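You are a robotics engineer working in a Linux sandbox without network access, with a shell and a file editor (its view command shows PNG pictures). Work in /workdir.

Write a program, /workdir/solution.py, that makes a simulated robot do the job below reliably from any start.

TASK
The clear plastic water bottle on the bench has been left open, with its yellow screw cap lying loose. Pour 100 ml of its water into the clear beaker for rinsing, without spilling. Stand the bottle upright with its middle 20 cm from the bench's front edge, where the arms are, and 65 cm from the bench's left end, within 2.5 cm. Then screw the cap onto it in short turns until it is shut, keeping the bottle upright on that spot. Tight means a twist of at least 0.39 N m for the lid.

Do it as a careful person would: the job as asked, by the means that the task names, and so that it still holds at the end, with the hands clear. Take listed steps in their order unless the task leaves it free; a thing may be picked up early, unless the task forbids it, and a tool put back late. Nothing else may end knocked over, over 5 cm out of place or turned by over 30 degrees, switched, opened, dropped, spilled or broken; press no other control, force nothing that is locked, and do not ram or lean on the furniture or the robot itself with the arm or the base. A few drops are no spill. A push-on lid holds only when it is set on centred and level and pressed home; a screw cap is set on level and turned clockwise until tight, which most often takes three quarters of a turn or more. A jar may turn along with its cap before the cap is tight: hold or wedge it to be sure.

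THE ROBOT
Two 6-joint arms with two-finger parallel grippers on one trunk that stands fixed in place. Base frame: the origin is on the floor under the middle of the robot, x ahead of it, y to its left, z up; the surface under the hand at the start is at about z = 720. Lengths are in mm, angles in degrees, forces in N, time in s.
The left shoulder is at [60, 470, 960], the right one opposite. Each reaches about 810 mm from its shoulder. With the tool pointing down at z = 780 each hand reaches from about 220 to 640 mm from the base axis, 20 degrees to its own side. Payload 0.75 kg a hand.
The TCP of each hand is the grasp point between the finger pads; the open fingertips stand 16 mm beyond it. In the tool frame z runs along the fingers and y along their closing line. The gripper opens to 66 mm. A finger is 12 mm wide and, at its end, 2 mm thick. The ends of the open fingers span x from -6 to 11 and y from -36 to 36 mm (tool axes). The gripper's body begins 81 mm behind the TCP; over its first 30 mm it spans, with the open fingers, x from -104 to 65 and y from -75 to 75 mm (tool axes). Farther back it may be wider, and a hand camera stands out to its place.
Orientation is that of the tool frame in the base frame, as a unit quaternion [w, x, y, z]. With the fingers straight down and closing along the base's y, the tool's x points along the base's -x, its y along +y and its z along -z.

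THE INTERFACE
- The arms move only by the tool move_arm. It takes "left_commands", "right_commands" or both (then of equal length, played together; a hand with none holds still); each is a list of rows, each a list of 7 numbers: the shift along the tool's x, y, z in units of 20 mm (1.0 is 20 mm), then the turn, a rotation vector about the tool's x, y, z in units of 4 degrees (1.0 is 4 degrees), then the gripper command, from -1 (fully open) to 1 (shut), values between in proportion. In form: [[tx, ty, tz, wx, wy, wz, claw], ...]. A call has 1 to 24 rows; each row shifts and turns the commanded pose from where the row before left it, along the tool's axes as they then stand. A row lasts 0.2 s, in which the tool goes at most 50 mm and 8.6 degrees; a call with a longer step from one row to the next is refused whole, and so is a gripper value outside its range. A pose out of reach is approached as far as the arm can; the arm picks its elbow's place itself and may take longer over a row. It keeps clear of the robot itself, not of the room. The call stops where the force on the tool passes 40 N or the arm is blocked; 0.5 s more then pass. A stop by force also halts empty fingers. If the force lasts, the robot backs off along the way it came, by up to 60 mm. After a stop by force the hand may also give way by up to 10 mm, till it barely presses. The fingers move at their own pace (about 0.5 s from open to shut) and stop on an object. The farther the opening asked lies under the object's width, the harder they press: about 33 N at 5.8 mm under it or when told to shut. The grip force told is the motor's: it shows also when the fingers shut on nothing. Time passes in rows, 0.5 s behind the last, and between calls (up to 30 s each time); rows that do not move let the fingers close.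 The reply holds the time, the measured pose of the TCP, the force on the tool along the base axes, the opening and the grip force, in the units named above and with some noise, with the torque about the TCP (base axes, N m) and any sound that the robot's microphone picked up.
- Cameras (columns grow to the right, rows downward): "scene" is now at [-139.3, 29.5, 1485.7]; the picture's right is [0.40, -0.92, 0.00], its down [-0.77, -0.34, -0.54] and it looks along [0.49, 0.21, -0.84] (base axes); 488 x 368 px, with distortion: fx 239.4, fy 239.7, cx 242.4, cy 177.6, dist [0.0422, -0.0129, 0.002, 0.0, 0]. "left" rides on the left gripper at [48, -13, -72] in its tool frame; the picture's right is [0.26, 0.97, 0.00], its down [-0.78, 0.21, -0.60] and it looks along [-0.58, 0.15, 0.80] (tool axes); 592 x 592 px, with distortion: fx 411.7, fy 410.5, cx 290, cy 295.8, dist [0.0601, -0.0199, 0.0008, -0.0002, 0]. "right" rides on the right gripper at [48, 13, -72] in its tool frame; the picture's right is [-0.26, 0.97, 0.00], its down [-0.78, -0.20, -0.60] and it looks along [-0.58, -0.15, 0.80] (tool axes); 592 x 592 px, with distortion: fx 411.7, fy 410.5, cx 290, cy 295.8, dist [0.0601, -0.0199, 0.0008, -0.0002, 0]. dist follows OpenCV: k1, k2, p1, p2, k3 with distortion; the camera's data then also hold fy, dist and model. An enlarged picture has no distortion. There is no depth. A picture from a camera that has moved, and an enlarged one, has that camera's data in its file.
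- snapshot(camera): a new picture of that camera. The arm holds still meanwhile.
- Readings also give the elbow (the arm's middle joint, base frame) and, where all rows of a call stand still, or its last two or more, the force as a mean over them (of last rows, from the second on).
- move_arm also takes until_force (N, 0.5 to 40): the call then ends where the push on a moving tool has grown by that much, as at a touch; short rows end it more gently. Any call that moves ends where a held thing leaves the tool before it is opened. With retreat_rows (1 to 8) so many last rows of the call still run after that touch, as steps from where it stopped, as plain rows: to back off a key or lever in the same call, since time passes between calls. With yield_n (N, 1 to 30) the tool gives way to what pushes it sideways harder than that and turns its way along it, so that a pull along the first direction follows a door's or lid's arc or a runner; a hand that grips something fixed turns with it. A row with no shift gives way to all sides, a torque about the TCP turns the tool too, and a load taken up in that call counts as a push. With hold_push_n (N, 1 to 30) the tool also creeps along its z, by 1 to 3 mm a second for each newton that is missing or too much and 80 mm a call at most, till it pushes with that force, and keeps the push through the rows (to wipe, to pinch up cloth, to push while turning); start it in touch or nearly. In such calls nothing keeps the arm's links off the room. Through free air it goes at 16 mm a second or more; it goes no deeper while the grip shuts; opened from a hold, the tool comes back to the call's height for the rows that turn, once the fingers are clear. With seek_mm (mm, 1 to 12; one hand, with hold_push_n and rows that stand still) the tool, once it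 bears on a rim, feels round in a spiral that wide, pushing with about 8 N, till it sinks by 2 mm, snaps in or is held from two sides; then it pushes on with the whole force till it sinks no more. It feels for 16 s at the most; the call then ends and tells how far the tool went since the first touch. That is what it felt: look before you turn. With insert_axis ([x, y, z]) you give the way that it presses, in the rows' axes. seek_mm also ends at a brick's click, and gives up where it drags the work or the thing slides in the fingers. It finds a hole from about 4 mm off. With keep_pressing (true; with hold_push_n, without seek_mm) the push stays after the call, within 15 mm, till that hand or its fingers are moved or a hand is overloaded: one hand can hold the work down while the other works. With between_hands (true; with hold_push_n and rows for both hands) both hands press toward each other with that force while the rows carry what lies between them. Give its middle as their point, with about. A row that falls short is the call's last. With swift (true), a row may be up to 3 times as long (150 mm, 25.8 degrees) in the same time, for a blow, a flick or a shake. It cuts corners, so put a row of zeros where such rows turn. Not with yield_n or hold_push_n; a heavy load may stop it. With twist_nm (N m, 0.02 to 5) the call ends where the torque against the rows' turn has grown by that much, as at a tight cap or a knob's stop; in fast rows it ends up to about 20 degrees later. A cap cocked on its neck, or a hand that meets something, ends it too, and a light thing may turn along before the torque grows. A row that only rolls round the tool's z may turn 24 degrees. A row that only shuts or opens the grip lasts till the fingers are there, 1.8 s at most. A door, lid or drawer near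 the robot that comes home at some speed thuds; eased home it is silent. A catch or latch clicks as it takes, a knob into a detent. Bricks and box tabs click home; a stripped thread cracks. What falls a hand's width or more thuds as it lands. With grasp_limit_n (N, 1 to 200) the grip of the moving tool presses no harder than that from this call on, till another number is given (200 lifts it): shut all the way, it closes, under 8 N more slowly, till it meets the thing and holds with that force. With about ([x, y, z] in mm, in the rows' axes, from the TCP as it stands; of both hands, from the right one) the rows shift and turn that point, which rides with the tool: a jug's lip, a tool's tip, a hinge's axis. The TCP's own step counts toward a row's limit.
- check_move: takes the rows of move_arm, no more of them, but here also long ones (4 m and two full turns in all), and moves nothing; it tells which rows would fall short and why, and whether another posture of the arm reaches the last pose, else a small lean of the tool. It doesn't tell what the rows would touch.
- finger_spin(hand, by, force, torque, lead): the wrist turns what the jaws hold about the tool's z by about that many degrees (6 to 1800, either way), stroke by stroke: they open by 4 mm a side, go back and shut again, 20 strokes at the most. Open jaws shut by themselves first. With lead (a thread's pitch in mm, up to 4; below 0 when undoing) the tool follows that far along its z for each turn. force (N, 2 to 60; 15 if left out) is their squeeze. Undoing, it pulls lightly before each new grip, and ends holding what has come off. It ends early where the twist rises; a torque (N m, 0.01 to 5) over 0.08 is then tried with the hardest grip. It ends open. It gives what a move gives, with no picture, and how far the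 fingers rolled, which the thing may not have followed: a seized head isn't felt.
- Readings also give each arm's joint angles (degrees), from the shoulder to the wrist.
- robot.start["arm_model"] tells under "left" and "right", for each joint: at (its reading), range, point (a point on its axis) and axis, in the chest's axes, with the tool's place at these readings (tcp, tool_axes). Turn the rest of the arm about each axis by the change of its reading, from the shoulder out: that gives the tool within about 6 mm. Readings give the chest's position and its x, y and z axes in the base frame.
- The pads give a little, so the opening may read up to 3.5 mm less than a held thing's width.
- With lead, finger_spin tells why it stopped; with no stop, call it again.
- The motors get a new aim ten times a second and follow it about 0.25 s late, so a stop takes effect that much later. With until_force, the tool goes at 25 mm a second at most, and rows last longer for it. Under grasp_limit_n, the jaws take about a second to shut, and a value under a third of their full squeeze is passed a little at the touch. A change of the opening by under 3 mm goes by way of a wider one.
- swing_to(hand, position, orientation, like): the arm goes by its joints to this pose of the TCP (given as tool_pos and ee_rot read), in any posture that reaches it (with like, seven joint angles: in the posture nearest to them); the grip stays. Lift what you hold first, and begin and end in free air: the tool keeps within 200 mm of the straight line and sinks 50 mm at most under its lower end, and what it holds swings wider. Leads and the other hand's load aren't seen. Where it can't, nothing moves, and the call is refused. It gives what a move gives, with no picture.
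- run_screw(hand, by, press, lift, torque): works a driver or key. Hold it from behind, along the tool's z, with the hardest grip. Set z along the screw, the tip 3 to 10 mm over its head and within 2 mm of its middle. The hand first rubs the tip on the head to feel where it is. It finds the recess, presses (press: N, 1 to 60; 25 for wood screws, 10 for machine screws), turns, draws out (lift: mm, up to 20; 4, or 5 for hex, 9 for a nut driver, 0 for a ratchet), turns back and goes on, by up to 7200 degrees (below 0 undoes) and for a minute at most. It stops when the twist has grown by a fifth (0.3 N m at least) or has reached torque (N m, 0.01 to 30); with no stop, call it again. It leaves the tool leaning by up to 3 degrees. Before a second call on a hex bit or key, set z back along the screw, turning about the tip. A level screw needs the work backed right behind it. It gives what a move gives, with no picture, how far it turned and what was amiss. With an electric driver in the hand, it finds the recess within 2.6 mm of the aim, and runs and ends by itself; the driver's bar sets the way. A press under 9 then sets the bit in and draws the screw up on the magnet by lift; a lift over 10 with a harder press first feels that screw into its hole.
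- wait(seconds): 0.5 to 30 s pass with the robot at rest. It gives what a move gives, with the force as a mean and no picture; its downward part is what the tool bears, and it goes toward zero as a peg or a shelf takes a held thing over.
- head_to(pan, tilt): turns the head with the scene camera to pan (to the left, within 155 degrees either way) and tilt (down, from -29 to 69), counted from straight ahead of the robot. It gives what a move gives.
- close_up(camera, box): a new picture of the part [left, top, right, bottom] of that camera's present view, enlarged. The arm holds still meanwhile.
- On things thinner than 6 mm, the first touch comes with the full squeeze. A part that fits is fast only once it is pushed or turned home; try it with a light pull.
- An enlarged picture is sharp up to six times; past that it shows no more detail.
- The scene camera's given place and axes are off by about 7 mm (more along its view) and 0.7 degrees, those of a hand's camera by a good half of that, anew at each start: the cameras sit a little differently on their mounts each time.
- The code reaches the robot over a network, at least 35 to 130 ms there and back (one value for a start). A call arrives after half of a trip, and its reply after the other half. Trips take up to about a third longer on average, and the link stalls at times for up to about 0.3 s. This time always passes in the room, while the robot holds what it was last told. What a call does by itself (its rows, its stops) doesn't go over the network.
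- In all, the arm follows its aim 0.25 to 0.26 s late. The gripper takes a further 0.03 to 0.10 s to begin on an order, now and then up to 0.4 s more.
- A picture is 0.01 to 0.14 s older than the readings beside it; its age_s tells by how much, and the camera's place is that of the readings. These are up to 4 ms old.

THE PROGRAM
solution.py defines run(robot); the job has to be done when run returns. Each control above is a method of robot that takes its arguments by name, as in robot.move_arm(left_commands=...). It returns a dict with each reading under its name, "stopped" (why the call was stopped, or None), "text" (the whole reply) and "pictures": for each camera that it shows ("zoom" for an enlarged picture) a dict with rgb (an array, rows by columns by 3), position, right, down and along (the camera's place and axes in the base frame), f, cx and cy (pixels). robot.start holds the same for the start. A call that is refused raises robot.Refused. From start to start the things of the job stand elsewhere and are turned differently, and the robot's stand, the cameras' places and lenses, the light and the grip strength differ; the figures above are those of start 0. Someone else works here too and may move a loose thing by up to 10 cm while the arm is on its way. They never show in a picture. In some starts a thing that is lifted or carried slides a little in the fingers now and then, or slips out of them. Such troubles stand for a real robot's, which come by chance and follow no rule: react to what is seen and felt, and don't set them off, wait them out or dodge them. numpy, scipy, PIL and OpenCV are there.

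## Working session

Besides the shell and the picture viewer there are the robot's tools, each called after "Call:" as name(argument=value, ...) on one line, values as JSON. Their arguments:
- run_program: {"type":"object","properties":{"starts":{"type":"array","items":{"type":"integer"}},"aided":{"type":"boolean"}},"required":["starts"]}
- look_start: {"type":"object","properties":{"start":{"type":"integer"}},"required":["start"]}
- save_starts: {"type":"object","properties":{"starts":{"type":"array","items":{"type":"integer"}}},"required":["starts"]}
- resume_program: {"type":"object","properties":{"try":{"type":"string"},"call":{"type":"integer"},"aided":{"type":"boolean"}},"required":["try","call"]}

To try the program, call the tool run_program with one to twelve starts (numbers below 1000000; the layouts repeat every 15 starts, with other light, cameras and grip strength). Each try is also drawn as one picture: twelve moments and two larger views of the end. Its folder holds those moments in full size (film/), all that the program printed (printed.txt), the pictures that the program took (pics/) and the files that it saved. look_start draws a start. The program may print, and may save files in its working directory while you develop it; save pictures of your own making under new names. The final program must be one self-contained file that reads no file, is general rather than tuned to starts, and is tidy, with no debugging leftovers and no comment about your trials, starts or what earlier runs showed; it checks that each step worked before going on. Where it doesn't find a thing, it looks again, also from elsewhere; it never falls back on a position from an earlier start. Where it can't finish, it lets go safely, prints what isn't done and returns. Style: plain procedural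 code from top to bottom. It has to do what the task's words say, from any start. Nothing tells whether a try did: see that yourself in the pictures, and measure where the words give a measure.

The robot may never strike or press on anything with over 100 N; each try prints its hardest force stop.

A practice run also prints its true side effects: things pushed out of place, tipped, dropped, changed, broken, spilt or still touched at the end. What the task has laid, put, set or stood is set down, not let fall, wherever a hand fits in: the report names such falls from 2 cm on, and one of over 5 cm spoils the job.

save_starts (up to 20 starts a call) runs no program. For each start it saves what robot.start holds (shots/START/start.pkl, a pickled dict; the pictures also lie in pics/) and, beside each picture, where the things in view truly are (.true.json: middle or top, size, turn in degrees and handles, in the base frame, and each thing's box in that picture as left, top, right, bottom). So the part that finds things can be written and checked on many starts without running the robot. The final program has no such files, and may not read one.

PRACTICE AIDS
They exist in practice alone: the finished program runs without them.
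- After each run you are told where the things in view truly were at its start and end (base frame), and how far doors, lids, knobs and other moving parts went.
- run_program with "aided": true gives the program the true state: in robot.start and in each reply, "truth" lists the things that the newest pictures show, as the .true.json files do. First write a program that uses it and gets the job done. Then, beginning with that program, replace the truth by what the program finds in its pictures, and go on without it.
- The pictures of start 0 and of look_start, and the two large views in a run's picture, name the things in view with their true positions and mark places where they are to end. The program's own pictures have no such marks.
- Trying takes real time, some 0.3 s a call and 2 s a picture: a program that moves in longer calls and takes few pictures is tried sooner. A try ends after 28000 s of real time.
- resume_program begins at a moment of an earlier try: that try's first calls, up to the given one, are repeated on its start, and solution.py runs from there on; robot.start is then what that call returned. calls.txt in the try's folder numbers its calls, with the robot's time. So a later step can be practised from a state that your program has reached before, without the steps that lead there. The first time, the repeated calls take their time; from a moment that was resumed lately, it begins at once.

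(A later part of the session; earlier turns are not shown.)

Call:
run_program(starts=[75,76,77,78,80,81,82,83,85,86,87,88], aided=true)

```text
start 75: the program ran to its end; ended at 625 s after 499 calls; force stops 0; side effects: none; picture: runs/028_start75/film.png
truly, at the start (base frame, mm): deionised water bottle middle [360.0, -56.0, 826.0], turned -81.0 degrees; lab beaker middle [441.0, 45.0, 767.0], turned -8.0 degrees; bench top top [510.0, -320.0, 720.0], turned -90.0 degrees; creased connector part middle [509.0, -190.0, 736.0], turned -105.0 degrees; lid middle [290.0, 100.0, 726.0], turned -90.0 degrees; lot card middle [490.0, -300.0, 721.0], turned -95.0 degrees; tester switch middle [557.0, 0.0, 746.0], turned to -12.0 degrees (shut -12.0, open 12.0); test button middle [600.0, 18.0, 776.0], slid to -0.0 (shut 0.0, open 3.0); connector part middle [504.0, -385.0, 736.0], turned -98.0 degrees; sponge middle [470.0, 230.0, 735.0]; tester socket contacts middle [598.0, 100.0, 773.0], slid to -0.0 (shut 0.0, open 2.0)
truly, at the end (base frame, mm): deionised water bottle middle [350.0, 2.0, 826.0], turned -87.0 degrees; lab beaker middle [441.0, 45.0, 767.0], turned -8.0 degrees; bench top top [510.0, -320.0, 720.0], turned -90.0 degrees; lid middle [350.0, 2.0, 930.0], turned 42.0 degrees; lot card middle [490.0, -300.0, 721.0], turned -95.0 degrees; creased connector part middle [509.0, -190.0, 736.0], turned -105.0 degrees; connector part middle [504.0, -385.0, 736.0], turned -98.0 degrees; ioniser fan middle [570.0, 549.0, 835.0], turned to -0.0 degrees (shut 0.0, open 360.0); part tray middle [650.0, -300.0, 724.0], turned -90.0 degrees; connector part middle [673.0, -276.0, 739.0], turned -93.0 degrees; connector part middle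 [673.0, -230.0, 739.0], turned -87.0 degrees; bench ioniser middle [570.0, 547.0, 812.0], turned -90.0 degrees; connector part middle [673.0, -324.0, 739.0], turned -82.0 degrees; connector part middle [673.0, -370.0, 739.0], turned -96.0 degrees; tester switch middle [557.0, 0.0, 746.0], turned to -12.0 degrees (shut -12.0, open 12.0); test button middle [600.0, 18.0, 776.0], slid to -0.0 (shut 0.0, open 3.0)
truly, parts that move: tester switch turns from -12 (shut) to 12 (open) degrees: -12 at the start, -12 to -12 on the way, -12 at the end; test button slides from 0 (shut) to 3 (open) mm: -0 at the start, -0 to -0 on the way, -0 at the end; tester socket contacts slides from 0 (shut) to 2 (open) mm: -0 at the start, -0 to -0 on the way, -0 at the end; ioniser fan turns from 0 (shut) to 360 (open) degrees: -0 at the start, -0 to -0 on the way, -0 at the end; flux remover spray trigger turns from 0 (shut) to 20 (open) degrees: -0 at the start, -0 to -0 on the way, -0 at the end; board two forty-three socket contacts slides from 0 (shut) to 2 (open) mm: -0 at the start, -0 to -0 on the way, -0 at the end; ioniser switch turns from -12 (shut) to 12 (open) degrees: -12 at the start, -12 to -12 on the way, -12 at the end; parts scale tare button slides from 0 (shut) to 2 (open) mm: -0 at the start, -0 to -0 on the way, -0 at the end
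Poured 103 ml; the bottle stands shut on its spot.

start 76: the program ran to its end; ended at 792 s after 635 calls; force stops 0; side effects: none; picture: runs/028_start76/film.png
truly, at the start (base frame, mm): deionised water bottle middle [541.0, -96.0, 826.0], turned 149.0 degrees; lab beaker middle [474.0, 164.0, 767.0], turned 125.0 degrees; bench top top [610.0, -270.0, 720.0], turned -90.0 degrees; lid middle [390.0, 150.0, 726.0], turned -90.0 degrees; sponge middle [570.0, 280.0, 735.0]; connector part middle [623.0, -737.0, 761.0], turned -94.0 degrees; tester socket contacts middle [698.0, 150.0, 773.0], slid to -0.0 (shut 0.0, open 2.0); board two forty-two socket contacts middle [648.0, -693.0, 749.0], slid to -0.0 (shut 0.0, open 2.0); test button middle [700.0, 68.0, 776.0], slid to -0.0 (shut 0.0, open 3.0); tweezers middle [581.0, -889.0, 724.0], turned -90.0 degrees
truly, at the end (base frame, mm): deionised water bottle middle [451.0, 64.0, 826.0], turned 161.0 degrees; lab beaker middle [474.0, 164.0, 767.0], turned 125.0 degrees; bench top top [610.0, -270.0, 720.0], turned -90.0 degrees; lid middle [451.0, 64.0, 930.0], turned -4.0 degrees; lot card middle [590.0, -250.0, 721.0], turned -95.0 degrees; connector part middle [604.0, -335.0, 736.0], turned -98.0 degrees; creased connector part middle [609.0, -140.0, 736.0], turned -105.0 degrees; ioniser fan middle [670.0, 598.0, 835.0], turned to -0.0 degrees (shut 0.0, open 360.0); part tray middle [750.0, -250.0, 724.0], turned -90.0 degrees; circuit board middle [630.0, -510.0, 723.0], turned -82.0 degrees; connector part middle [773.0, -227.0, 739.0], turned -93.0 degrees
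truly, parts that move: tester socket contacts slides from 0 (shut) to 2 (open) mm: -0 at the start, -0 to -0 on the way, -0 at the end; board two forty-two socket contacts slides from 0 (shut) to 2 (open) mm: -0 at the start, -0 to -0 on the way, -0 at the end; test button slides from 0 (shut) to 3 (open) mm: -0 at the start, -0 to -0 on the way, -0 at the end; ioniser fan turns from 0 (shut) to 360 (open) degrees: -0 at the start, -0 to -0 on the way, -0 at the end; ioniser switch turns from -12 (shut) to 12 (open) degrees: -12 at the start, -12 to -12 on the way, -12 at the end; tester switch turns from -12 (shut) to 12 (open) degrees: -12 at the start, -12 to -12 on the way, -12 at the end; board two forty-three socket contacts slides from 0 (shut) to 2 (open) mm: -0 at the start, -0 to -0 on the way, -0 at the end; parts scale tare button slides from 0 (shut) to 2 (open) mm: -0 at the start, -0 to -0 on the way, -0 at the end
pour: the bottle has slid far in the hand
Poured 98 ml; the bottle stands shut on its spot.

start 77: the program ran to its end; ended at 621 s after 476 calls; force stops 0; side effects: none; picture: runs/028_start77/film.png
truly, at the start (base frame, mm): deionised water bottle middle [374.0, -198.0, 826.0], turned 65.0 degrees; lab beaker middle [514.0, 34.0, 767.0], turned -152.0 degrees; bench top top [560.0, -370.0, 720.0], turned -90.0 degrees; lid middle [340.0, 50.0, 726.0], turned -90.0 degrees; sponge middle [520.0, 180.0, 735.0]
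truly, at the end (base frame, mm): deionised water bottle middle [402.0, -39.0, 826.0], turned 51.0 degrees; lab beaker middle [514.0, 34.0, 767.0], turned -152.0 degrees; bench top top [560.0, -370.0, 720.0], turned -90.0 degrees; lid middle [402.0, -39.0, 930.0], turned 61.0 degrees; creased connector part middle [559.0, -240.0, 736.0], turned -105.0 degrees; lot card middle [540.0, -350.0, 721.0], turned -95.0 degrees; ioniser fan middle [620.0, 498.0, 835.0], turned to -0.0 degrees (shut 0.0, open 360.0); tester switch middle [607.0, -50.0, 746.0], turned to -12.0 degrees (shut -12.0, open 12.0); test button middle [650.0, -32.0, 776.0], slid to -0.0 (shut 0.0, open 3.0); bench ioniser middle [620.0, 497.0, 812.0], turned -90.0 degrees; part tray middle [700.0, -350.0, 724.0], turned -90.0 degrees; connector part middle [723.0, -280.0, 739.0], turned -87.0 degrees; connector part middle [723.0, -327.0, 739.0], turned -93.0 degrees; connector part middle [723.0, -374.0, 739.0], turned -82.0 degrees; connector part middle [723.0, -421.0, 739.0], turned -96.0 degrees; parts scale tare button middle [764.0, -175.0, 739.0], slid to -0.0 (shut 0.0, open 2.0)
truly, parts that move: ioniser fan turns from 0 (shut) to 360 (open) degrees: -0 at the start, -0 to -0 on the way, -0 at the end; ioniser switch turns from -12 (shut) to 12 (open) degrees: -12 at the start, -12 to -12 on the way, -12 at the end; flux remover spray trigger turns from 0 (shut) to 20 (open) degrees: -0 at the start, -0 to -0 on the way, -0 at the end; tester socket contacts slides from 0 (shut) to 2 (open) mm: -0 at the start, -0 to -0 on the way, -0 at the end; test button slides from 0 (shut) to 3 (open) mm: -0 at the start, -0 to -0 on the way, -0 at the end; tester switch turns from -12 (shut) to 12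 (open) degrees: -12 at the start, -12 to -12 on the way, -12 at the end; board two forty-three socket contacts slides from 0 (shut) to 2 (open) mm: -0 at the start, -0 to -0 on the way, -0 at the end; parts scale tare button slides from 0 (shut) to 2 (open) mm: -0 at the start, -0 to -0 on the way, -0 at the end
Poured 102 ml; the bottle stands shut on its spot.

start 78: the program ran to its end; ended at 572 s after 434 calls; force stops 0; side effects: none; picture: runs/028_start78/film.png
truly, at the start (base frame, mm): deionised water bottle middle [376.0, -47.0, 826.0], turned 70.0 degrees; lab beaker middle [562.0, 54.0, 767.0], turned 170.0 degrees; bench top top [610.0, -270.0, 720.0], turned -90.0 degrees; lid middle [390.0, 150.0, 726.0], turned -90.0 degrees
truly, at the end (base frame, mm): deionised water bottle middle [451.0, 60.0, 826.0], turned 52.0 degrees; lab beaker middle [562.0, 54.0, 767.0], turned 170.0 degrees; bench top top [610.0, -270.0, 720.0], turned -90.0 degrees; lot card middle [590.0, -250.0, 721.0], turned -95.0 degrees; lid middle [451.0, 60.0, 930.0], turned 51.0 degrees; creased connector part middle [609.0, -140.0, 736.0], turned -105.0 degrees; part tray middle [750.0, -250.0, 724.0], turned -90.0 degrees; ioniser fan middle [670.0, 598.0, 835.0], turned to -0.0 degrees (shut 0.0, open 360.0); connector part middle [773.0, -227.0, 739.0], turned -93.0 degrees
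truly, parts that move: ioniser fan turns from 0 (shut) to 360 (open) degrees: -0 at the start, -0 to -0 on the way, -0 at the end; ioniser switch turns from -12 (shut) to 12 (open) degrees: -12 at the start, -12 to -12 on the way, -12 at the end; tester socket contacts slides from 0 (shut) to 2 (open) mm: -0 at the start, -0 to -0 on the way, -0 at the end; test button slides from 0 (shut) to 3 (open) mm: -0 at the start, -0 to -0 on the way, -0 at the end; tester switch turns from -12 (shut) to 12 (open) degrees: -12 at the start, -12 to -12 on the way, -12 at the end; board two forty-three socket contacts slides from 0 (shut) to 2 (open) mm: -0 at the start, -0 to -0 on the way, -0 at the end; parts scale tare button slides from 0 (shut) to 2 (open) mm: -0 at the start, -0 to -0 on the way, -0 at the end
Poured 99 ml; the bottle stands shut on its spot.

start 80: the program ran to its end; ended at 562 s after 429 calls; force stops 0; side effects: none; picture: runs/028_start80/film.png
truly, at the start (base frame, mm): deionised water bottle middle [299.0, 16.0, 826.0], turned 146.0 degrees; lab beaker middle [496.0, -21.0, 767.0], turned 1.0 degrees; bench top top [510.0, -320.0, 720.0], turned -90.0 degrees; lid middle [290.0, 100.0, 726.0], turned -90.0 degrees; sponge middle [470.0, 230.0, 735.0]; tester socket contacts middle [598.0, 100.0, 773.0], slid to -0.0 (shut 0.0, open 2.0); test button middle [600.0, 18.0, 776.0], slid to -0.0 (shut 0.0, open 3.0); continuity tester middle [620.0, 60.0, 748.0], turned -90.0 degrees; creased connector part middle [509.0, -190.0, 736.0], turned -105.0 degrees
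truly, at the end (base frame, mm): deionised water bottle middle [351.0, 12.0, 826.0], turned 126.0 degrees; lab beaker middle [496.0, -21.0, 767.0], turned 1.0 degrees; bench top top [510.0, -320.0, 720.0], turned -90.0 degrees; lid middle [351.0, 12.0, 930.0], turned 139.0 degrees; lot card middle [490.0, -300.0, 721.0], turned -95.0 degrees; creased connector part middle [509.0, -190.0, 736.0], turned -105.0 degrees; connector part middle [504.0, -385.0, 736.0], turned -98.0 degrees; ioniser fan middle [570.0, 549.0, 835.0], turned to -0.0 degrees (shut 0.0, open 360.0); connector part middle [519.0, -455.0, 736.0], turned -70.0 degrees; part tray middle [650.0, -300.0, 724.0], turned -90.0 degrees; connector part middle [673.0, -276.0, 739.0], turned -93.0 degrees; connector part middle [673.0, -230.0, 739.0], turned -87.0 degrees; connector part middle [673.0, -324.0, 739.0], turned -82.0 degrees; bench ioniser middle [570.0, 547.0, 812.0], turned -90.0 degrees; connector part middle [673.0, -370.0, 739.0], turned -96.0 degrees; tester switch middle [557.0, 0.0, 746.0], turned to -12.0 degrees (shut -12.0, open 12.0)
truly, parts that move: tester socket contacts slides from 0 (shut) to 2 (open) mm: -0 at the start, -0 to -0 on the way, -0 at the end; test button slides from 0 (shut) to 3 (open) mm: -0 at the start, -0 to -0 on the way, -0 at the end; ioniser fan turns from 0 (shut) to 360 (open) degrees: -0 at the start, -0 to -0 on the way, -0 at the end; flux remover spray trigger turns from 0 (shut) to 20 (open) degrees: -0 at the start, -0 to -0 on the way, -0 at the end; board two forty-three socket contacts slides from 0 (shut) to 2 (open) mm: -0 at the start, -0 to -0 on the way, -0 at the end; ioniser switch turns from -12 (shut) to 12 (open) degrees: -12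 at the start, -12 to -12 on the way, -12 at the end; tester switch turns from -12 (shut) to 12 (open) degrees: -12 at the start, -12 to -12 on the way, -12 at the end; parts scale tare button slides from 0 (shut) to 2 (open) mm: -0 at the start, -0 to -0 on the way, -0 at the end
Poured 102 ml; the bottle stands shut on its spot.

start 81: the program ran to its end; ended at 582 s after 460 calls; force stops 0; side effects: none; picture: runs/028_start81/film.png
truly, at the start (base frame, mm): deionised water bottle middle [469.0, -29.0, 826.0], turned -178.0 degrees; lab beaker middle [496.0, 74.0, 767.0], turned 146.0 degrees; bench top top [560.0, -270.0, 720.0], turned -90.0 degrees; lid middle [340.0, 150.0, 726.0], turned -90.0 degrees; sponge middle [520.0, 280.0, 735.0]
truly, at the end (base frame, mm): deionised water bottle middle [402.0, 63.0, 826.0], turned -171.0 degrees; lab beaker middle [496.0, 74.0, 767.0], turned 146.0 degrees; bench top top [560.0, -270.0, 720.0], turned -90.0 degrees; lot card middle [540.0, -250.0, 721.0], turned -95.0 degrees; lid middle [402.0, 63.0, 930.0], turned 75.0 degrees; ioniser fan middle [620.0, 598.0, 835.0], turned to -0.0 degrees (shut 0.0, open 360.0); part tray middle [700.0, -250.0, 724.0], turned -90.0 degrees; connector part middle [723.0, -274.0, 739.0], turned -82.0 degrees; connector part middle [723.0, -227.0, 739.0], turned -93.0 degrees; circuit board middle [580.0, -510.0, 723.0], turned -82.0 degrees; connector part middle [723.0, -180.0, 739.0], turned -87.0 degrees; bench ioniser middle [620.0, 597.0, 812.0], turned -90.0 degrees; sponge middle [520.0, 280.0, 735.0]; tester switch middle [607.0, 50.0, 746.0], turned to -12.0 degrees (shut -12.0, open 12.0)
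truly, parts that move: ioniser fan turns from 0 (shut) to 360 (open) degrees: -0 at the start, -0 to -0 on the way, -0 at the end; ioniser switch turns from -12 (shut) to 12 (open) degrees: -12 at the start, -12 to -12 on the way, -12 at the end; tester socket contacts slides from 0 (shut) to 2 (open) mm: -0 at the start, -0 to -0 on the way, -0 at the end; test button slides from 0 (shut) to 3 (open) mm: -0 at the start, -0 to -0 on the way, -0 at the end; tester switch turns from -12 (shut) to 12 (open) degrees: -12 at the start, -12 to -12 on the way, -12 at the end; board two forty-three socket contacts slides from 0 (shut) to 2 (open) mm: -0 at the start, -0 to -0 on the way, -0 at the end; parts scale tare button slides from 0 (shut) to 2 (open) mm: -0 at the start, -0 to -0 on the way, -0 at the end
Poured 100 ml; the bottle stands shut on its spot.

start 82: the program ran to its end; ended at 585 s after 455 calls; force stops 0; side effects: none; picture: runs/028_start82/film.png
truly, at the start (base frame, mm): deionised water bottle middle [400.0, -70.0, 826.0], turned -90.0 degrees; lab beaker middle [439.0, 72.0, 767.0], turned -66.0 degrees; bench top top [510.0, -320.0, 720.0], turned -90.0 degrees; lid middle [290.0, 100.0, 726.0], turned -90.0 degrees; sponge middle [470.0, 230.0, 735.0]; creased connector part middle [509.0, -190.0, 736.0], turned -105.0 degrees; tester socket contacts middle [598.0, 100.0, 773.0], slid to -0.0 (shut 0.0, open 2.0); tester switch middle [557.0, 0.0, 746.0], turned to -12.0 degrees (shut -12.0, open 12.0); test button middle [600.0, 18.0, 776.0], slid to -0.0 (shut 0.0, open 3.0); lot card middle [490.0, -300.0, 721.0], turned -95.0 degrees; continuity tester middle [620.0, 60.0, 748.0], turned -90.0 degrees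; connector part middle [504.0, -385.0, 736.0], turned -98.0 degrees
truly, at the end (base frame, mm): deionised water bottle middle [353.0, 12.0, 826.0], turned -82.0 degrees; lab beaker middle [439.0, 72.0, 767.0], turned -66.0 degrees; bench top top [510.0, -320.0, 720.0], turned -90.0 degrees; lid middle [353.0, 12.0, 930.0], turned 59.0 degrees; lot card middle [490.0, -300.0, 721.0], turned -95.0 degrees; creased connector part middle [509.0, -190.0, 736.0], turned -105.0 degrees; ioniser fan middle [570.0, 549.0, 835.0], turned to -0.0 degrees (shut 0.0, open 360.0); part tray middle [650.0, -300.0, 724.0], turned -90.0 degrees; connector part middle [673.0, -276.0, 739.0], turned -93.0 degrees; connector part middle [673.0, -230.0, 739.0], turned -87.0 degrees; connector part middle [673.0, -324.0, 739.0], turned -82.0 degrees; bench ioniser middle [570.0, 547.0, 812.0], turned -90.0 degrees; connector part middle [673.0, -370.0, 739.0], turned -96.0 degrees; tester switch middle [557.0, 0.0, 746.0], turned to -12.0 degrees (shut -12.0, open 12.0); test button middle [600.0, 18.0, 776.0], slid to -0.0 (shut 0.0, open 3.0); parts scale tare button middle [714.0, -125.0, 739.0], slid to -0.0 (shut 0.0, open 2.0)
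truly, parts that move: tester socket contacts slides from 0 (shut) to 2 (open) mm: -0 at the start, -0 to -0 on the way, -0 at the end; tester switch turns from -12 (shut) to 12 (open) degrees: -12 at the start, -12 to -12 on the way, -12 at the end; test button slides from 0 (shut) to 3 (open) mm: -0 at the start, -0 to -0 on the way, -0 at the end; ioniser fan turns from 0 (shut) to 360 (open) degrees: -0 at the start, -0 to -0 on the way, -0 at the end; flux remover spray trigger turns from 0 (shut) to 20 (open) degrees: -0 at the start, -0 to -0 on the way, -0 at the end; ioniser switch turns from -12 (shut) to 12 (open) degrees: -12 at the start, -12 to -12 on the way, -12 at the end; parts scale tare button slides from 0 (shut) to 2 (open) mm: -0 at the start, -0 to -0 on the way, -0 at the end; board two forty-three socket contacts slides from 0 (shut) to 2 (open) mm: -0 at the start, -0 to -0 on the way, -0 at the end
Poured 98 ml; the bottle stands shut on its spot.

start 83: the program ran to its end; ended at 665 s after 510 calls; force stops 0; side effects: none; picture: runs/028_start83/film.png
truly, at the start (base frame, mm): deionised water bottle middle [612.0, -98.0, 826.0], turned 11.0 degrees; lab beaker middle [477.0, 108.0, 767.0], turned 6.0 degrees; bench top top [610.0, -320.0, 720.0], turned -90.0 degrees; lid middle [390.0, 100.0, 726.0], turned -90.0 degrees; sponge middle [570.0, 230.0, 735.0]; tester switch middle [657.0, 0.0, 746.0], turned to -12.0 degrees (shut -12.0, open 12.0)
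truly, at the end (base frame, mm): deionised water bottle middle [452.0, 12.0, 826.0], turned 23.0 degrees; lab beaker middle [475.0, 95.0, 767.0], turned 0.0 degrees; bench top top [610.0, -320.0, 720.0], turned -90.0 degrees; lid middle [452.0, 12.0, 930.0], turned -14.0 degrees; lot card middle [590.0, -300.0, 721.0], turned -95.0 degrees; creased connector part middle [609.0, -190.0, 736.0], turned -105.0 degrees; ioniser fan middle [670.0, 548.0, 835.0], turned to -0.0 degrees (shut 0.0, open 360.0); tester switch middle [657.0, 0.0, 746.0], turned to -12.0 degrees (shut -12.0, open 12.0); part tray middle [750.0, -300.0, 724.0], turned -90.0 degrees
truly, parts that move: tester switch turns from -12 (shut) to 12 (open) degrees: -12 at the start, -12 to -12 on the way, -12 at the end; ioniser fan turns from 0 (shut) to 360 (open) degrees: -0 at the start, -0 to -0 on the way, -0 at the end; ioniser switch turns from -12 (shut) to 12 (open) degrees: -12 at the start, -12 to -12 on the way, -12 at the end; tester socket contacts slides from 0 (shut) to 2 (open) mm: -0 at the start, -0 to -0 on the way, -0 at the end; flux remover spray trigger turns from 0 (shut) to 20 (open) degrees: -0 at the start, -0 to -0 on the way, -0 at the end; test button slides from 0 (shut) to 3 (open) mm: -0 at the start, -0 to -0 on the way, -0 at the end; parts scale tare button slides from 0 (shut) to 2 (open) mm: -0 at the start, -0 to -0 on the way, -0 at the end
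pour: the beaker is no longer where it was
Poured 99 ml; the bottle stands shut on its spot.

start 85: the program ran to its end; ended at 643 s after 512 calls; force stops 0; side effects: none; picture: runs/028_start85/film.png
truly, at the start (base frame, mm): deionised water bottle middle [418.0, -8.0, 826.0], turned -118.0 degrees; lab beaker middle [569.0, 1.0, 767.0], turned -146.0 degrees; bench top top [610.0, -320.0, 720.0], turned -90.0 degrees; lid middle [390.0, 100.0, 726.0], turned -90.0 degrees; sponge middle [570.0, 230.0, 735.0]
truly, at the end (base frame, mm): deionised water bottle middle [450.0, 7.0, 826.0], turned -130.0 degrees; lab beaker middle [569.0, 1.0, 767.0], turned -146.0 degrees; bench top top [610.0, -320.0, 720.0], turned -90.0 degrees; lid middle [450.0, 7.0, 930.0], turned 64.0 degrees; lot card middle [590.0, -300.0, 721.0], turned -95.0 degrees; creased connector part middle [609.0, -190.0, 736.0], turned -105.0 degrees; ioniser fan middle [670.0, 549.0, 835.0], turned to -0.0 degrees (shut 0.0, open 360.0); part tray middle [750.0, -300.0, 724.0], turned -90.0 degrees; connector part middle [773.0, -276.0, 739.0], turned -93.0 degrees; connector part middle [773.0, -230.0, 739.0], turned -87.0 degrees; connector part middle [773.0, -324.0, 739.0], turned -82.0 degrees
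truly, parts that move: ioniser fan turns from 0 (shut) to 360 (open) degrees: -0 at the start, -0 to -0 on the way, -0 at the end; ioniser switch turns from -12 (shut) to 12 (open) degrees: -12 at the start, -12 to -12 on the way, -12 at the end; tester socket contacts slides from 0 (shut) to 2 (open) mm: -0 at the start, -0 to -0 on the way, -0 at the end; flux remover spray trigger turns from 0 (shut) to 20 (open) degrees: -0 at the start, -0 to -0 on the way, -0 at the end; test button slides from 0 (shut) to 3 (open) mm: -0 at the start, -0 to -0 on the way, -0 at the end; tester switch turns from -12 (shut) to 12 (open) degrees: -12 at the start, -12 to -12 on the way, -12 at the end; parts scale tare button slides from 0 (shut) to 2 (open) mm: -0 at the start, -0 to -0 on the way, -0 at the end
Poured 100 ml; the bottle stands shut on its spot.

start 86: the program ran to its end; ended at 592 s after 447 calls; force stops 0; side effects: none; picture: runs/028_start86/film.png
truly, at the start (base frame, mm): deionised water bottle middle [360.0, -58.0, 826.0], turned 10.0 degrees; lab beaker middle [586.0, -32.0, 767.0], turned 166.0 degrees; bench top top [610.0, -320.0, 720.0], turned -90.0 degrees; lid middle [390.0, 100.0, 726.0], turned -90.0 degrees; creased connector part middle [609.0, -190.0, 736.0], turned -105.0 degrees; lot card middle [590.0, -300.0, 721.0], turned -95.0 degrees; connector part middle [604.0, -385.0, 736.0], turned -98.0 degrees
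truly, at the end (base frame, mm): deionised water bottle middle [451.0, 11.0, 826.0], turned -15.0 degrees; lab beaker middle [586.0, -32.0, 767.0], turned 166.0 degrees; bench top top [610.0, -320.0, 720.0], turned -90.0 degrees; lid middle [451.0, 11.0, 930.0], turned 56.0 degrees; lot card middle [590.0, -300.0, 721.0], turned -95.0 degrees; creased connector part middle [609.0, -190.0, 736.0], turned -105.0 degrees; ioniser fan middle [670.0, 548.0, 835.0], turned to -0.0 degrees (shut 0.0, open 360.0); part tray middle [750.0, -300.0, 724.0], turned -90.0 degrees; tester switch middle [657.0, 0.0, 746.0], turned to -12.0 degrees (shut -12.0, open 12.0)
truly, parts that move: ioniser fan turns from 0 (shut) to 360 (open) degrees: -0 at the start, -0 to -0 on the way, -0 at the end; ioniser switch turns from -12 (shut) to 12 (open) degrees: -12 at the start, -12 to -12 on the way, -12 at the end; tester socket contacts slides from 0 (shut) to 2 (open) mm: -0 at the start, -0 to -0 on the way, -0 at the end; flux remover spray trigger turns from 0 (shut) to 20 (open) degrees: -0 at the start, -0 to -0 on the way, -0 at the end; test button slides from 0 (shut) to 3 (open) mm: -0 at the start, -0 to -0 on the way, -0 at the end; tester switch turns from -12 (shut) to 12 (open) degrees: -12 at the start, -12 to -12 on the way, -12 at the end; parts scale tare button slides from 0 (shut) to 2 (open) mm: -0 at the start, -0 to -0 on the way, -0 at the end
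Poured 104 ml; the bottle stands shut on its spot.

start 87: the program ran to its end; ended at 676 s after 494 calls; force stops 0; side effects: none; picture: runs/028_start87/film.png
truly, at the start (base frame, mm): deionised water bottle middle [421.0, -207.0, 826.0], turned 93.0 degrees; lab beaker middle [534.0, -35.0, 767.0], turned 149.0 degrees; bench top top [560.0, -320.0, 720.0], turned -90.0 degrees; lid middle [340.0, 100.0, 726.0], turned -90.0 degrees; sponge middle [520.0, 230.0, 735.0]; tester switch middle [607.0, 0.0, 746.0], turned to -12.0 degrees (shut -12.0, open 12.0); tester socket contacts middle [648.0, 100.0, 773.0], slid to -0.0 (shut 0.0, open 2.0); test button middle [650.0, 18.0, 776.0], slid to -0.0 (shut 0.0, open 3.0); lot card middle [540.0, -300.0, 721.0], turned -95.0 degrees; creased connector part middle [559.0, -190.0, 736.0], turned -105.0 degrees; connector part middle [554.0, -385.0, 736.0], turned -98.0 degrees; continuity tester middle [670.0, 60.0, 748.0], turned -90.0 degrees
truly, at the end (base frame, mm): deionised water bottle middle [403.0, 6.0, 826.0], turned 90.0 degrees; lab beaker middle [534.0, -35.0, 767.0], turned 149.0 degrees; bench top top [560.0, -320.0, 720.0], turned -90.0 degrees; lid middle [403.0, 6.0, 930.0], turned 58.0 degrees; lot card middle [540.0, -300.0, 721.0], turned -95.0 degrees; creased connector part middle [559.0, -190.0, 736.0], turned -105.0 degrees; ioniser fan middle [620.0, 548.0, 835.0], turned to -0.0 degrees (shut 0.0, open 360.0); part tray middle [700.0, -300.0, 724.0], turned -90.0 degrees; connector part middle [723.0, -277.0, 739.0], turned -93.0 degrees; connector part middle [723.0, -230.0, 739.0], turned -87.0 degrees; tester switch middle [607.0, 0.0, 746.0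], turned to -12.0 degrees (shut -12.0, open 12.0); connector part middle [723.0, -324.0, 739.0], turned -82.0 degrees; bench ioniser middle [620.0, 547.0, 812.0], turned -90.0 degrees; test button middle [650.0, 18.0, 776.0], slid to -0.0 (shut 0.0, open 3.0); circuit board middle [580.0, -560.0, 723.0], turned -82.0 degrees
truly, parts that move: tester switch turns from -12 (shut) to 12 (open) degrees: -12 at the start, -12 to -12 on the way, -12 at the end; tester socket contacts slides from 0 (shut) to 2 (open) mm: -0 at the start, -0 to -0 on the way, -0 at the end; test button slides from 0 (shut) to 3 (open) mm: -0 at the start, -0 to -0 on the way, -0 at the end; ioniser fan turns from 0 (shut) to 360 (open) degrees: -0 at the start, -0 to -0 on the way, -0 at the end; ioniser switch turns from -12 (shut) to 12 (open) degrees: -12 at the start, -12 to -12 on the way, -12 at the end; flux remover spray trigger turns from 0 (shut) to 20 (open) degrees: -0 at the start, -0 to -0 on the way, -0 at the end; parts scale tare button slides from 0 (shut) to 2 (open) mm: -0 at the start, -0 to -0 on the way, -0 at the end; board two forty-three socket contacts slides from 0 (shut) to 2 (open) mm: -0 at the start, -0 to -0 on the way, -0 at the end
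Poured 101 ml; the bottle stands shut on its spot.

start 88: the program ran to its end; ended at 582 s after 423 calls; force stops 0; side effects: none; picture: runs/028_start88/film.png
truly, at the start (base frame, mm): deionised water bottle middle [516.0, -88.0, 826.0], turned -119.0 degrees; lab beaker middle [504.0, 109.0, 767.0], turned 168.0 degrees; bench top top [610.0, -320.0, 720.0], turned -90.0 degrees; lid middle [390.0, 100.0, 726.0], turned -90.0 degrees
truly, at the end (base frame, mm): deionised water bottle middle [452.0, 13.0, 826.0], turned -118.0 degrees; lab beaker middle [504.0, 109.0, 767.0], turned 168.0 degrees; bench top top [610.0, -320.0, 720.0], turned -90.0 degrees; lid middle [452.0, 13.0, 930.0], turned -26.0 degrees; lot card middle [590.0, -300.0, 721.0], turned -95.0 degrees; creased connector part middle [609.0, -190.0, 736.0], turned -105.0 degrees; ioniser fan middle [670.0, 548.0, 835.0], turned to -0.0 degrees (shut 0.0, open 360.0); part tray middle [750.0, -300.0, 724.0], turned -90.0 degrees; tester switch middle [657.0, 0.0, 746.0], turned to -12.0 degrees (shut -12.0, open 12.0); connector part middle [773.0, -277.0, 739.0], turned -93.0 degrees; connector part middle [773.0, -230.0, 739.0], turned -87.0 degrees; connector part middle [773.0, -324.0, 739.0], turned -82.0 degrees
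truly, parts that move: ioniser fan turns from 0 (shut) to 360 (open) degrees: -0 at the start, -0 to -0 on the way, -0 at the end; ioniser switch turns from -12 (shut) to 12 (open) degrees: -12 at the start, -12 to -12 on the way, -12 at the end; tester socket contacts slides from 0 (shut) to 2 (open) mm: -0 at the start, -0 to -0 on the way, -0 at the end; test button slides from 0 (shut) to 3 (open) mm: -0 at the start, -0 to -0 on the way, -0 at the end; tester switch turns from -12 (shut) to 12 (open) degrees: -12 at the start, -12 to -12 on the way, -12 at the end; parts scale tare button slides from 0 (shut) to 2 (open) mm: -0 at the start, -0 to -0 on the way, -0 at the end
Poured 100 ml; the bottle stands shut on its spot.
```

```bash
cd /workdir && cp -r parts parts_028 && python3 summ.py 028 | sed 's/beaker [0-9][^;]*;//; s/T end [0-9.]* //' | cut -c1-190
```

```text
== 028_start75 survey [353.03   7.  ] -0.46 end t  624.3
  ml 18 59 81 93 103 | bottle slides  | cap z 12.9 11.9 12.0 12.1 12.1
  rim [352.68, 3.39, 939.69] shares [0.74, 0.81] landing [-0.79, -0.2, -0.96] final [-0.24, -0.45, -5.89] steps 12 27s
  strokes 9 approaches 2 regrips 2 winds 0.08 0.31 0.36 0.34 0.42 0.43 0.50 0.52 / 0.25 0.50 0.50 0.60
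  turn 275 max tilt 1.0 bottle 350,2,826 t0 y-87;  lid 350,2,930 t0 y42;
   ['end 8.08']
== 028_start76 survey [453.68  51.26] -2.34 end t  791.2
  ml 4 34 78 90 98 | bottle slides 9 5 9 29 6 -4 5 8 | cap z 12.5 12.4 12.5 12.4 12.4
  !  222.0 TROUBLE the bottle has slid far in the hand
  rim [452.98, 53.8, 941.36] shares [0.9, 0.84] landing [-0.75, 0.36, -0.15] final [1.06, -0.06, -6.74] steps 15 20s
  strokes 9 approaches 1 regrips 4 winds 0.06 0.43 0.51 0.52 0.64 / 0.25 0.46 0.58
  turn 262 max tilt 1.0 bottle 451,64,826 t0 y161;  lid 451,64,930 t0 y-4;
   ['end 10.33']
== 028_start77 survey [407.   -36.96] 2.81 end t  620.5
  ml 13 52 77 92 102 | bottle slides 6 | cap z 17.9 17.9 18.0 17.9 18.0
  rim [407.72, -40.29, 938.05] shares [0.81, 0.84] landing [-1.24, -0.16, -3.12] final [2.1, -1.68, -5.32] steps 12 20s
  strokes 9 approaches 1 regrips 3 winds 0.02 0.24 0.37 0.42 0.48 0.50 0.56 / 0.33 0.47 0.51 0.56
  turn 262 max tilt 2.0 bottle 402,-39,826 t0 y51;  lid 402,-39,930 t0 y61;
   ['end 2.07']
== 028_start78 survey [452.26  58.77] 1.51 end t  571.0
  ml 20 59 81 94 100 | bottle slides  | cap z 12.7 12.3 12.6 12.5 12.6
  rim [452.46, 58.41, 940.02] shares [0.87, 0.81] landing [-0.1, -0.37, -0.77] final [2.74, 0.02, -6.66] steps 12 23s
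  strokes 9 approaches 1 regrips 2 winds 0.03 0.34 0.44 0.48 0.55 0.53 0.50 0.60 / 0.23 0.45 0.53 0.62
  turn 263 max tilt 1.0 bottle 451,60,826 t0 y52;  lid 451,60,930 t0 y51;
   ['end 5.08']
== 028_start80 survey [346.     8.76] -0.53 end t  561.3
  ml 11 45 74 93 102 | bottle slides 4 6 | cap z 12.6 13.1 13.2 12.9 13.1
  rim [347.96, 11.87, 939.54] shares [0.74, 0.77] landing [-1.32, -0.64, 0.4] final [1.12, -0.95, -6.48] steps 12 22s
  strokes 9 approaches 1 regrips 2 winds -0.15 0.17 0.35 0.40 0.52 0.64 / 0.26 0.52 0.56
  turn 261 max tilt 1.0 bottle 351,12,826 t0 y126;  lid 351,12,930 t0 y139;
   ['end 3.57']
== 028_start81 survey [406.    62.02] 0.38 end t  581.0
  ml 21 63 82 94 100 | bottle slides  | cap z 12.6 12.1 12.4 12.3 12.2
  rim [407.1, 63.95, 939.37] shares [0.84, 0.81] landing [-0.18, 0.63, -0.23] final [-0.45, 0.14, -6.47] steps 11 32s
  strokes 9 approaches 1 regrips 2 winds -0.12 0.18 0.39 0.49 0.57 / 0.29 0.53 0.52 0.57
  turn 262 max tilt 0.0 bottle 402,63,826 t0 y-171;  lid 402,63,930 t0 y75;
   ['end 5.21']
== 028_start82 survey [357.1   11.81] 1.49 end t  584.1
  ml 23 62 84 95 98 | bottle slides  | cap z 15.3 14.6 14.6 14.3 14.4
  rim [357.35, 14.14, 939.35] shares [0.81, 0.84] landing [-0.66, 0.13, 1.33] final [2.19, -1.75, -6.49] steps 13 25s
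  strokes 9 approaches 1 regrips 3 winds -0.07 0.21 0.38 0.42 0.46 0.55 0.52 0.54 / 0.26 0.48 0.55
  turn 262 max tilt 1.0 bottle 353,12,826 t0 y-82;  lid 353,12,930 t0 y59;
   ['end 4.03']
== 028_start83 survey [455.06   6.76] 0.39 end t  664.4
  ml 9 42 79 91 99 | bottle slides  | cap z 15.2 15.1 15.1 15.2 15.1
  !  171.1 TROUBLE the beaker is no longer where it was
  rim [457.93, 13.1, 938.87] shares [1.0, 0.84] landing [-0.66, 0.62, -1.8] final [0.7, -1.99, -5.66] steps 12 18s
  strokes 9 approaches 1 regrips 2 winds -0.11 0.20 0.37 0.42 0.43 0.42 0.53 0.46 / 0.29 0.40 0.49 0.33 0.37 0.48 0.48 0.58
  turn 260 max tilt 1.0 bottle 452,12,826 t0 y23;  lid 452,12,930 t0 y-14;
   ['end 5.54']
== 028_start85 survey [444.   8.] -0.50 end t  642.6
  ml 20 61 81 94 100 | bottle slides  | cap z 14.2 13.8 14.0 13.8 13.8
  rim [445.24, 8.69, 939.11] shares [0.94, 0.77] landing [-1.39, 0.5, 0.19] final [0.47, -0.62, -6.48] steps 13 19s
  strokes 9 approaches 2 regrips 3 winds 0.01 0.26 0.39 0.41 0.49 0.48 0.56 / 0.34 0.48 0.52 0.52 0.56
  turn 261 max tilt 1.0 bottle 450,7,826 t0 y-130;  lid 450,7,930 t0 y64;
   ['end 6.52']
== 028_start86 survey [456.89  13.7 ] 2.23 end t  591.5
  ml 27 70 84 93 104 | bottle slides  | cap z 13.8 13.5 13.6 13.5 13.5
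  rim [457.06, 16.36, 939.37] shares [0.94, 0.87] landing [0.7, 0.23, 1.33] final [0.79, -0.19, -6.68] steps 15 21s
  strokes 9 approaches 1 regrips 2 winds -0.15 0.26 0.39 0.39 0.42 0.44 0.53 0.52 / 0.25 0.51 0.51 0.56
  turn 261 max tilt 1.0 bottle 451,11,826 t0 y-15;  lid 451,11,930 t0 y56;
   ['end 5.85']
== 028_start87 survey [402.06   6.  ] 1.46 end t  675.2
  ml 20 60 84 95 96 101 | bottle slides  | cap z 13.3 13.0 13.1 13.2 12.9
  rim [402.46, 7.07, 938.66] shares [0.84, 0.81] landing [-1.79, -0.05, -4.31] final [-0.05, -0.42, -6.06] steps 13 37s
  strokes 9 approaches 1 regrips 3 winds -0.04 0.25 0.40 0.45 0.36 0.50 0.54 0.59 / 0.27 0.53 0.51 0.53 0.50 0.56
  turn 262 max tilt 1.0 bottle 403,6,826 t0 y90;  lid 403,6,930 t0 y58;
   ['end 4.65']
== 028_start88 survey [447.   8.] 0.53 end t  581.0
  ml 24 63 85 97 100 | bottle slides  | cap z 11.1 11.2 11.2 11.3 11.1
  rim [447.82, 11.4, 940.69] shares [0.94, 0.84] landing [-0.26, 0.34, -0.1] final [0.51, -0.67, -6.71] steps 14 22s
  strokes 9 approaches 1 regrips 2 winds -0.13 0.23 0.44 0.50 0.50 0.55 0.65 / 0.27 0.48 0.59
  turn 278 max tilt 1.0 bottle 452,13,826 t0 y-118;  lid 452,13,930 t0 y-26;
   ['end 4.30']
```

```bash
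cd /workdir && ls && cat mk.sh && wc -l parts/* hooks.py solution.py
```

```text
__pycache__
ba.py
dev.py
devlib.py
ed.py
edgefit.py
exp.py
hooks.py
lib0.py
map.pkl
map.py
mk.sh
mont.py
old
parts
parts_028
parts_ctx5
pics
runs
shots
solution.py
start0
summ.py
t1.py
t10.py
t11.py
t12.py
t2.py
t20.py
t21.py
t22.py
t23.py
t24.py
t25.py
t26.py
t27.py
t28.py
t3.py
t30.py
t31.py
t32.py
t33.py
t34.py
t35.py
t36.py
t37.py
t38.py
t39.py
t4.py
t40.py
t41.py
t42.py
t43.py
t44.py
t45.py
t46.py
t47.py
t48.py
t49.py
t5.py
t50.py
t51.py
t52.py
t53.py
t54.py
t55.py
t56.py
t57.py
t58.py
t59.py
t6.py
t60.py
t61.py
t62.py
t63.py
t64.py
t65.py
t66.py
t67.py
t7.py
cat parts/p*.py hooks.py ${1:-exp.py} > solution.py; python3 -m py_compile solution.py; date
   295 parts/p1_arm.py
   121 parts/p2_cam.py
   168 parts/p3_find.py
   103 parts/p4_plan.py
    79 parts/p5_survey.py
   611 parts/p6_job.py
    32 hooks.py
  1409 solution.py
  2818 total
```

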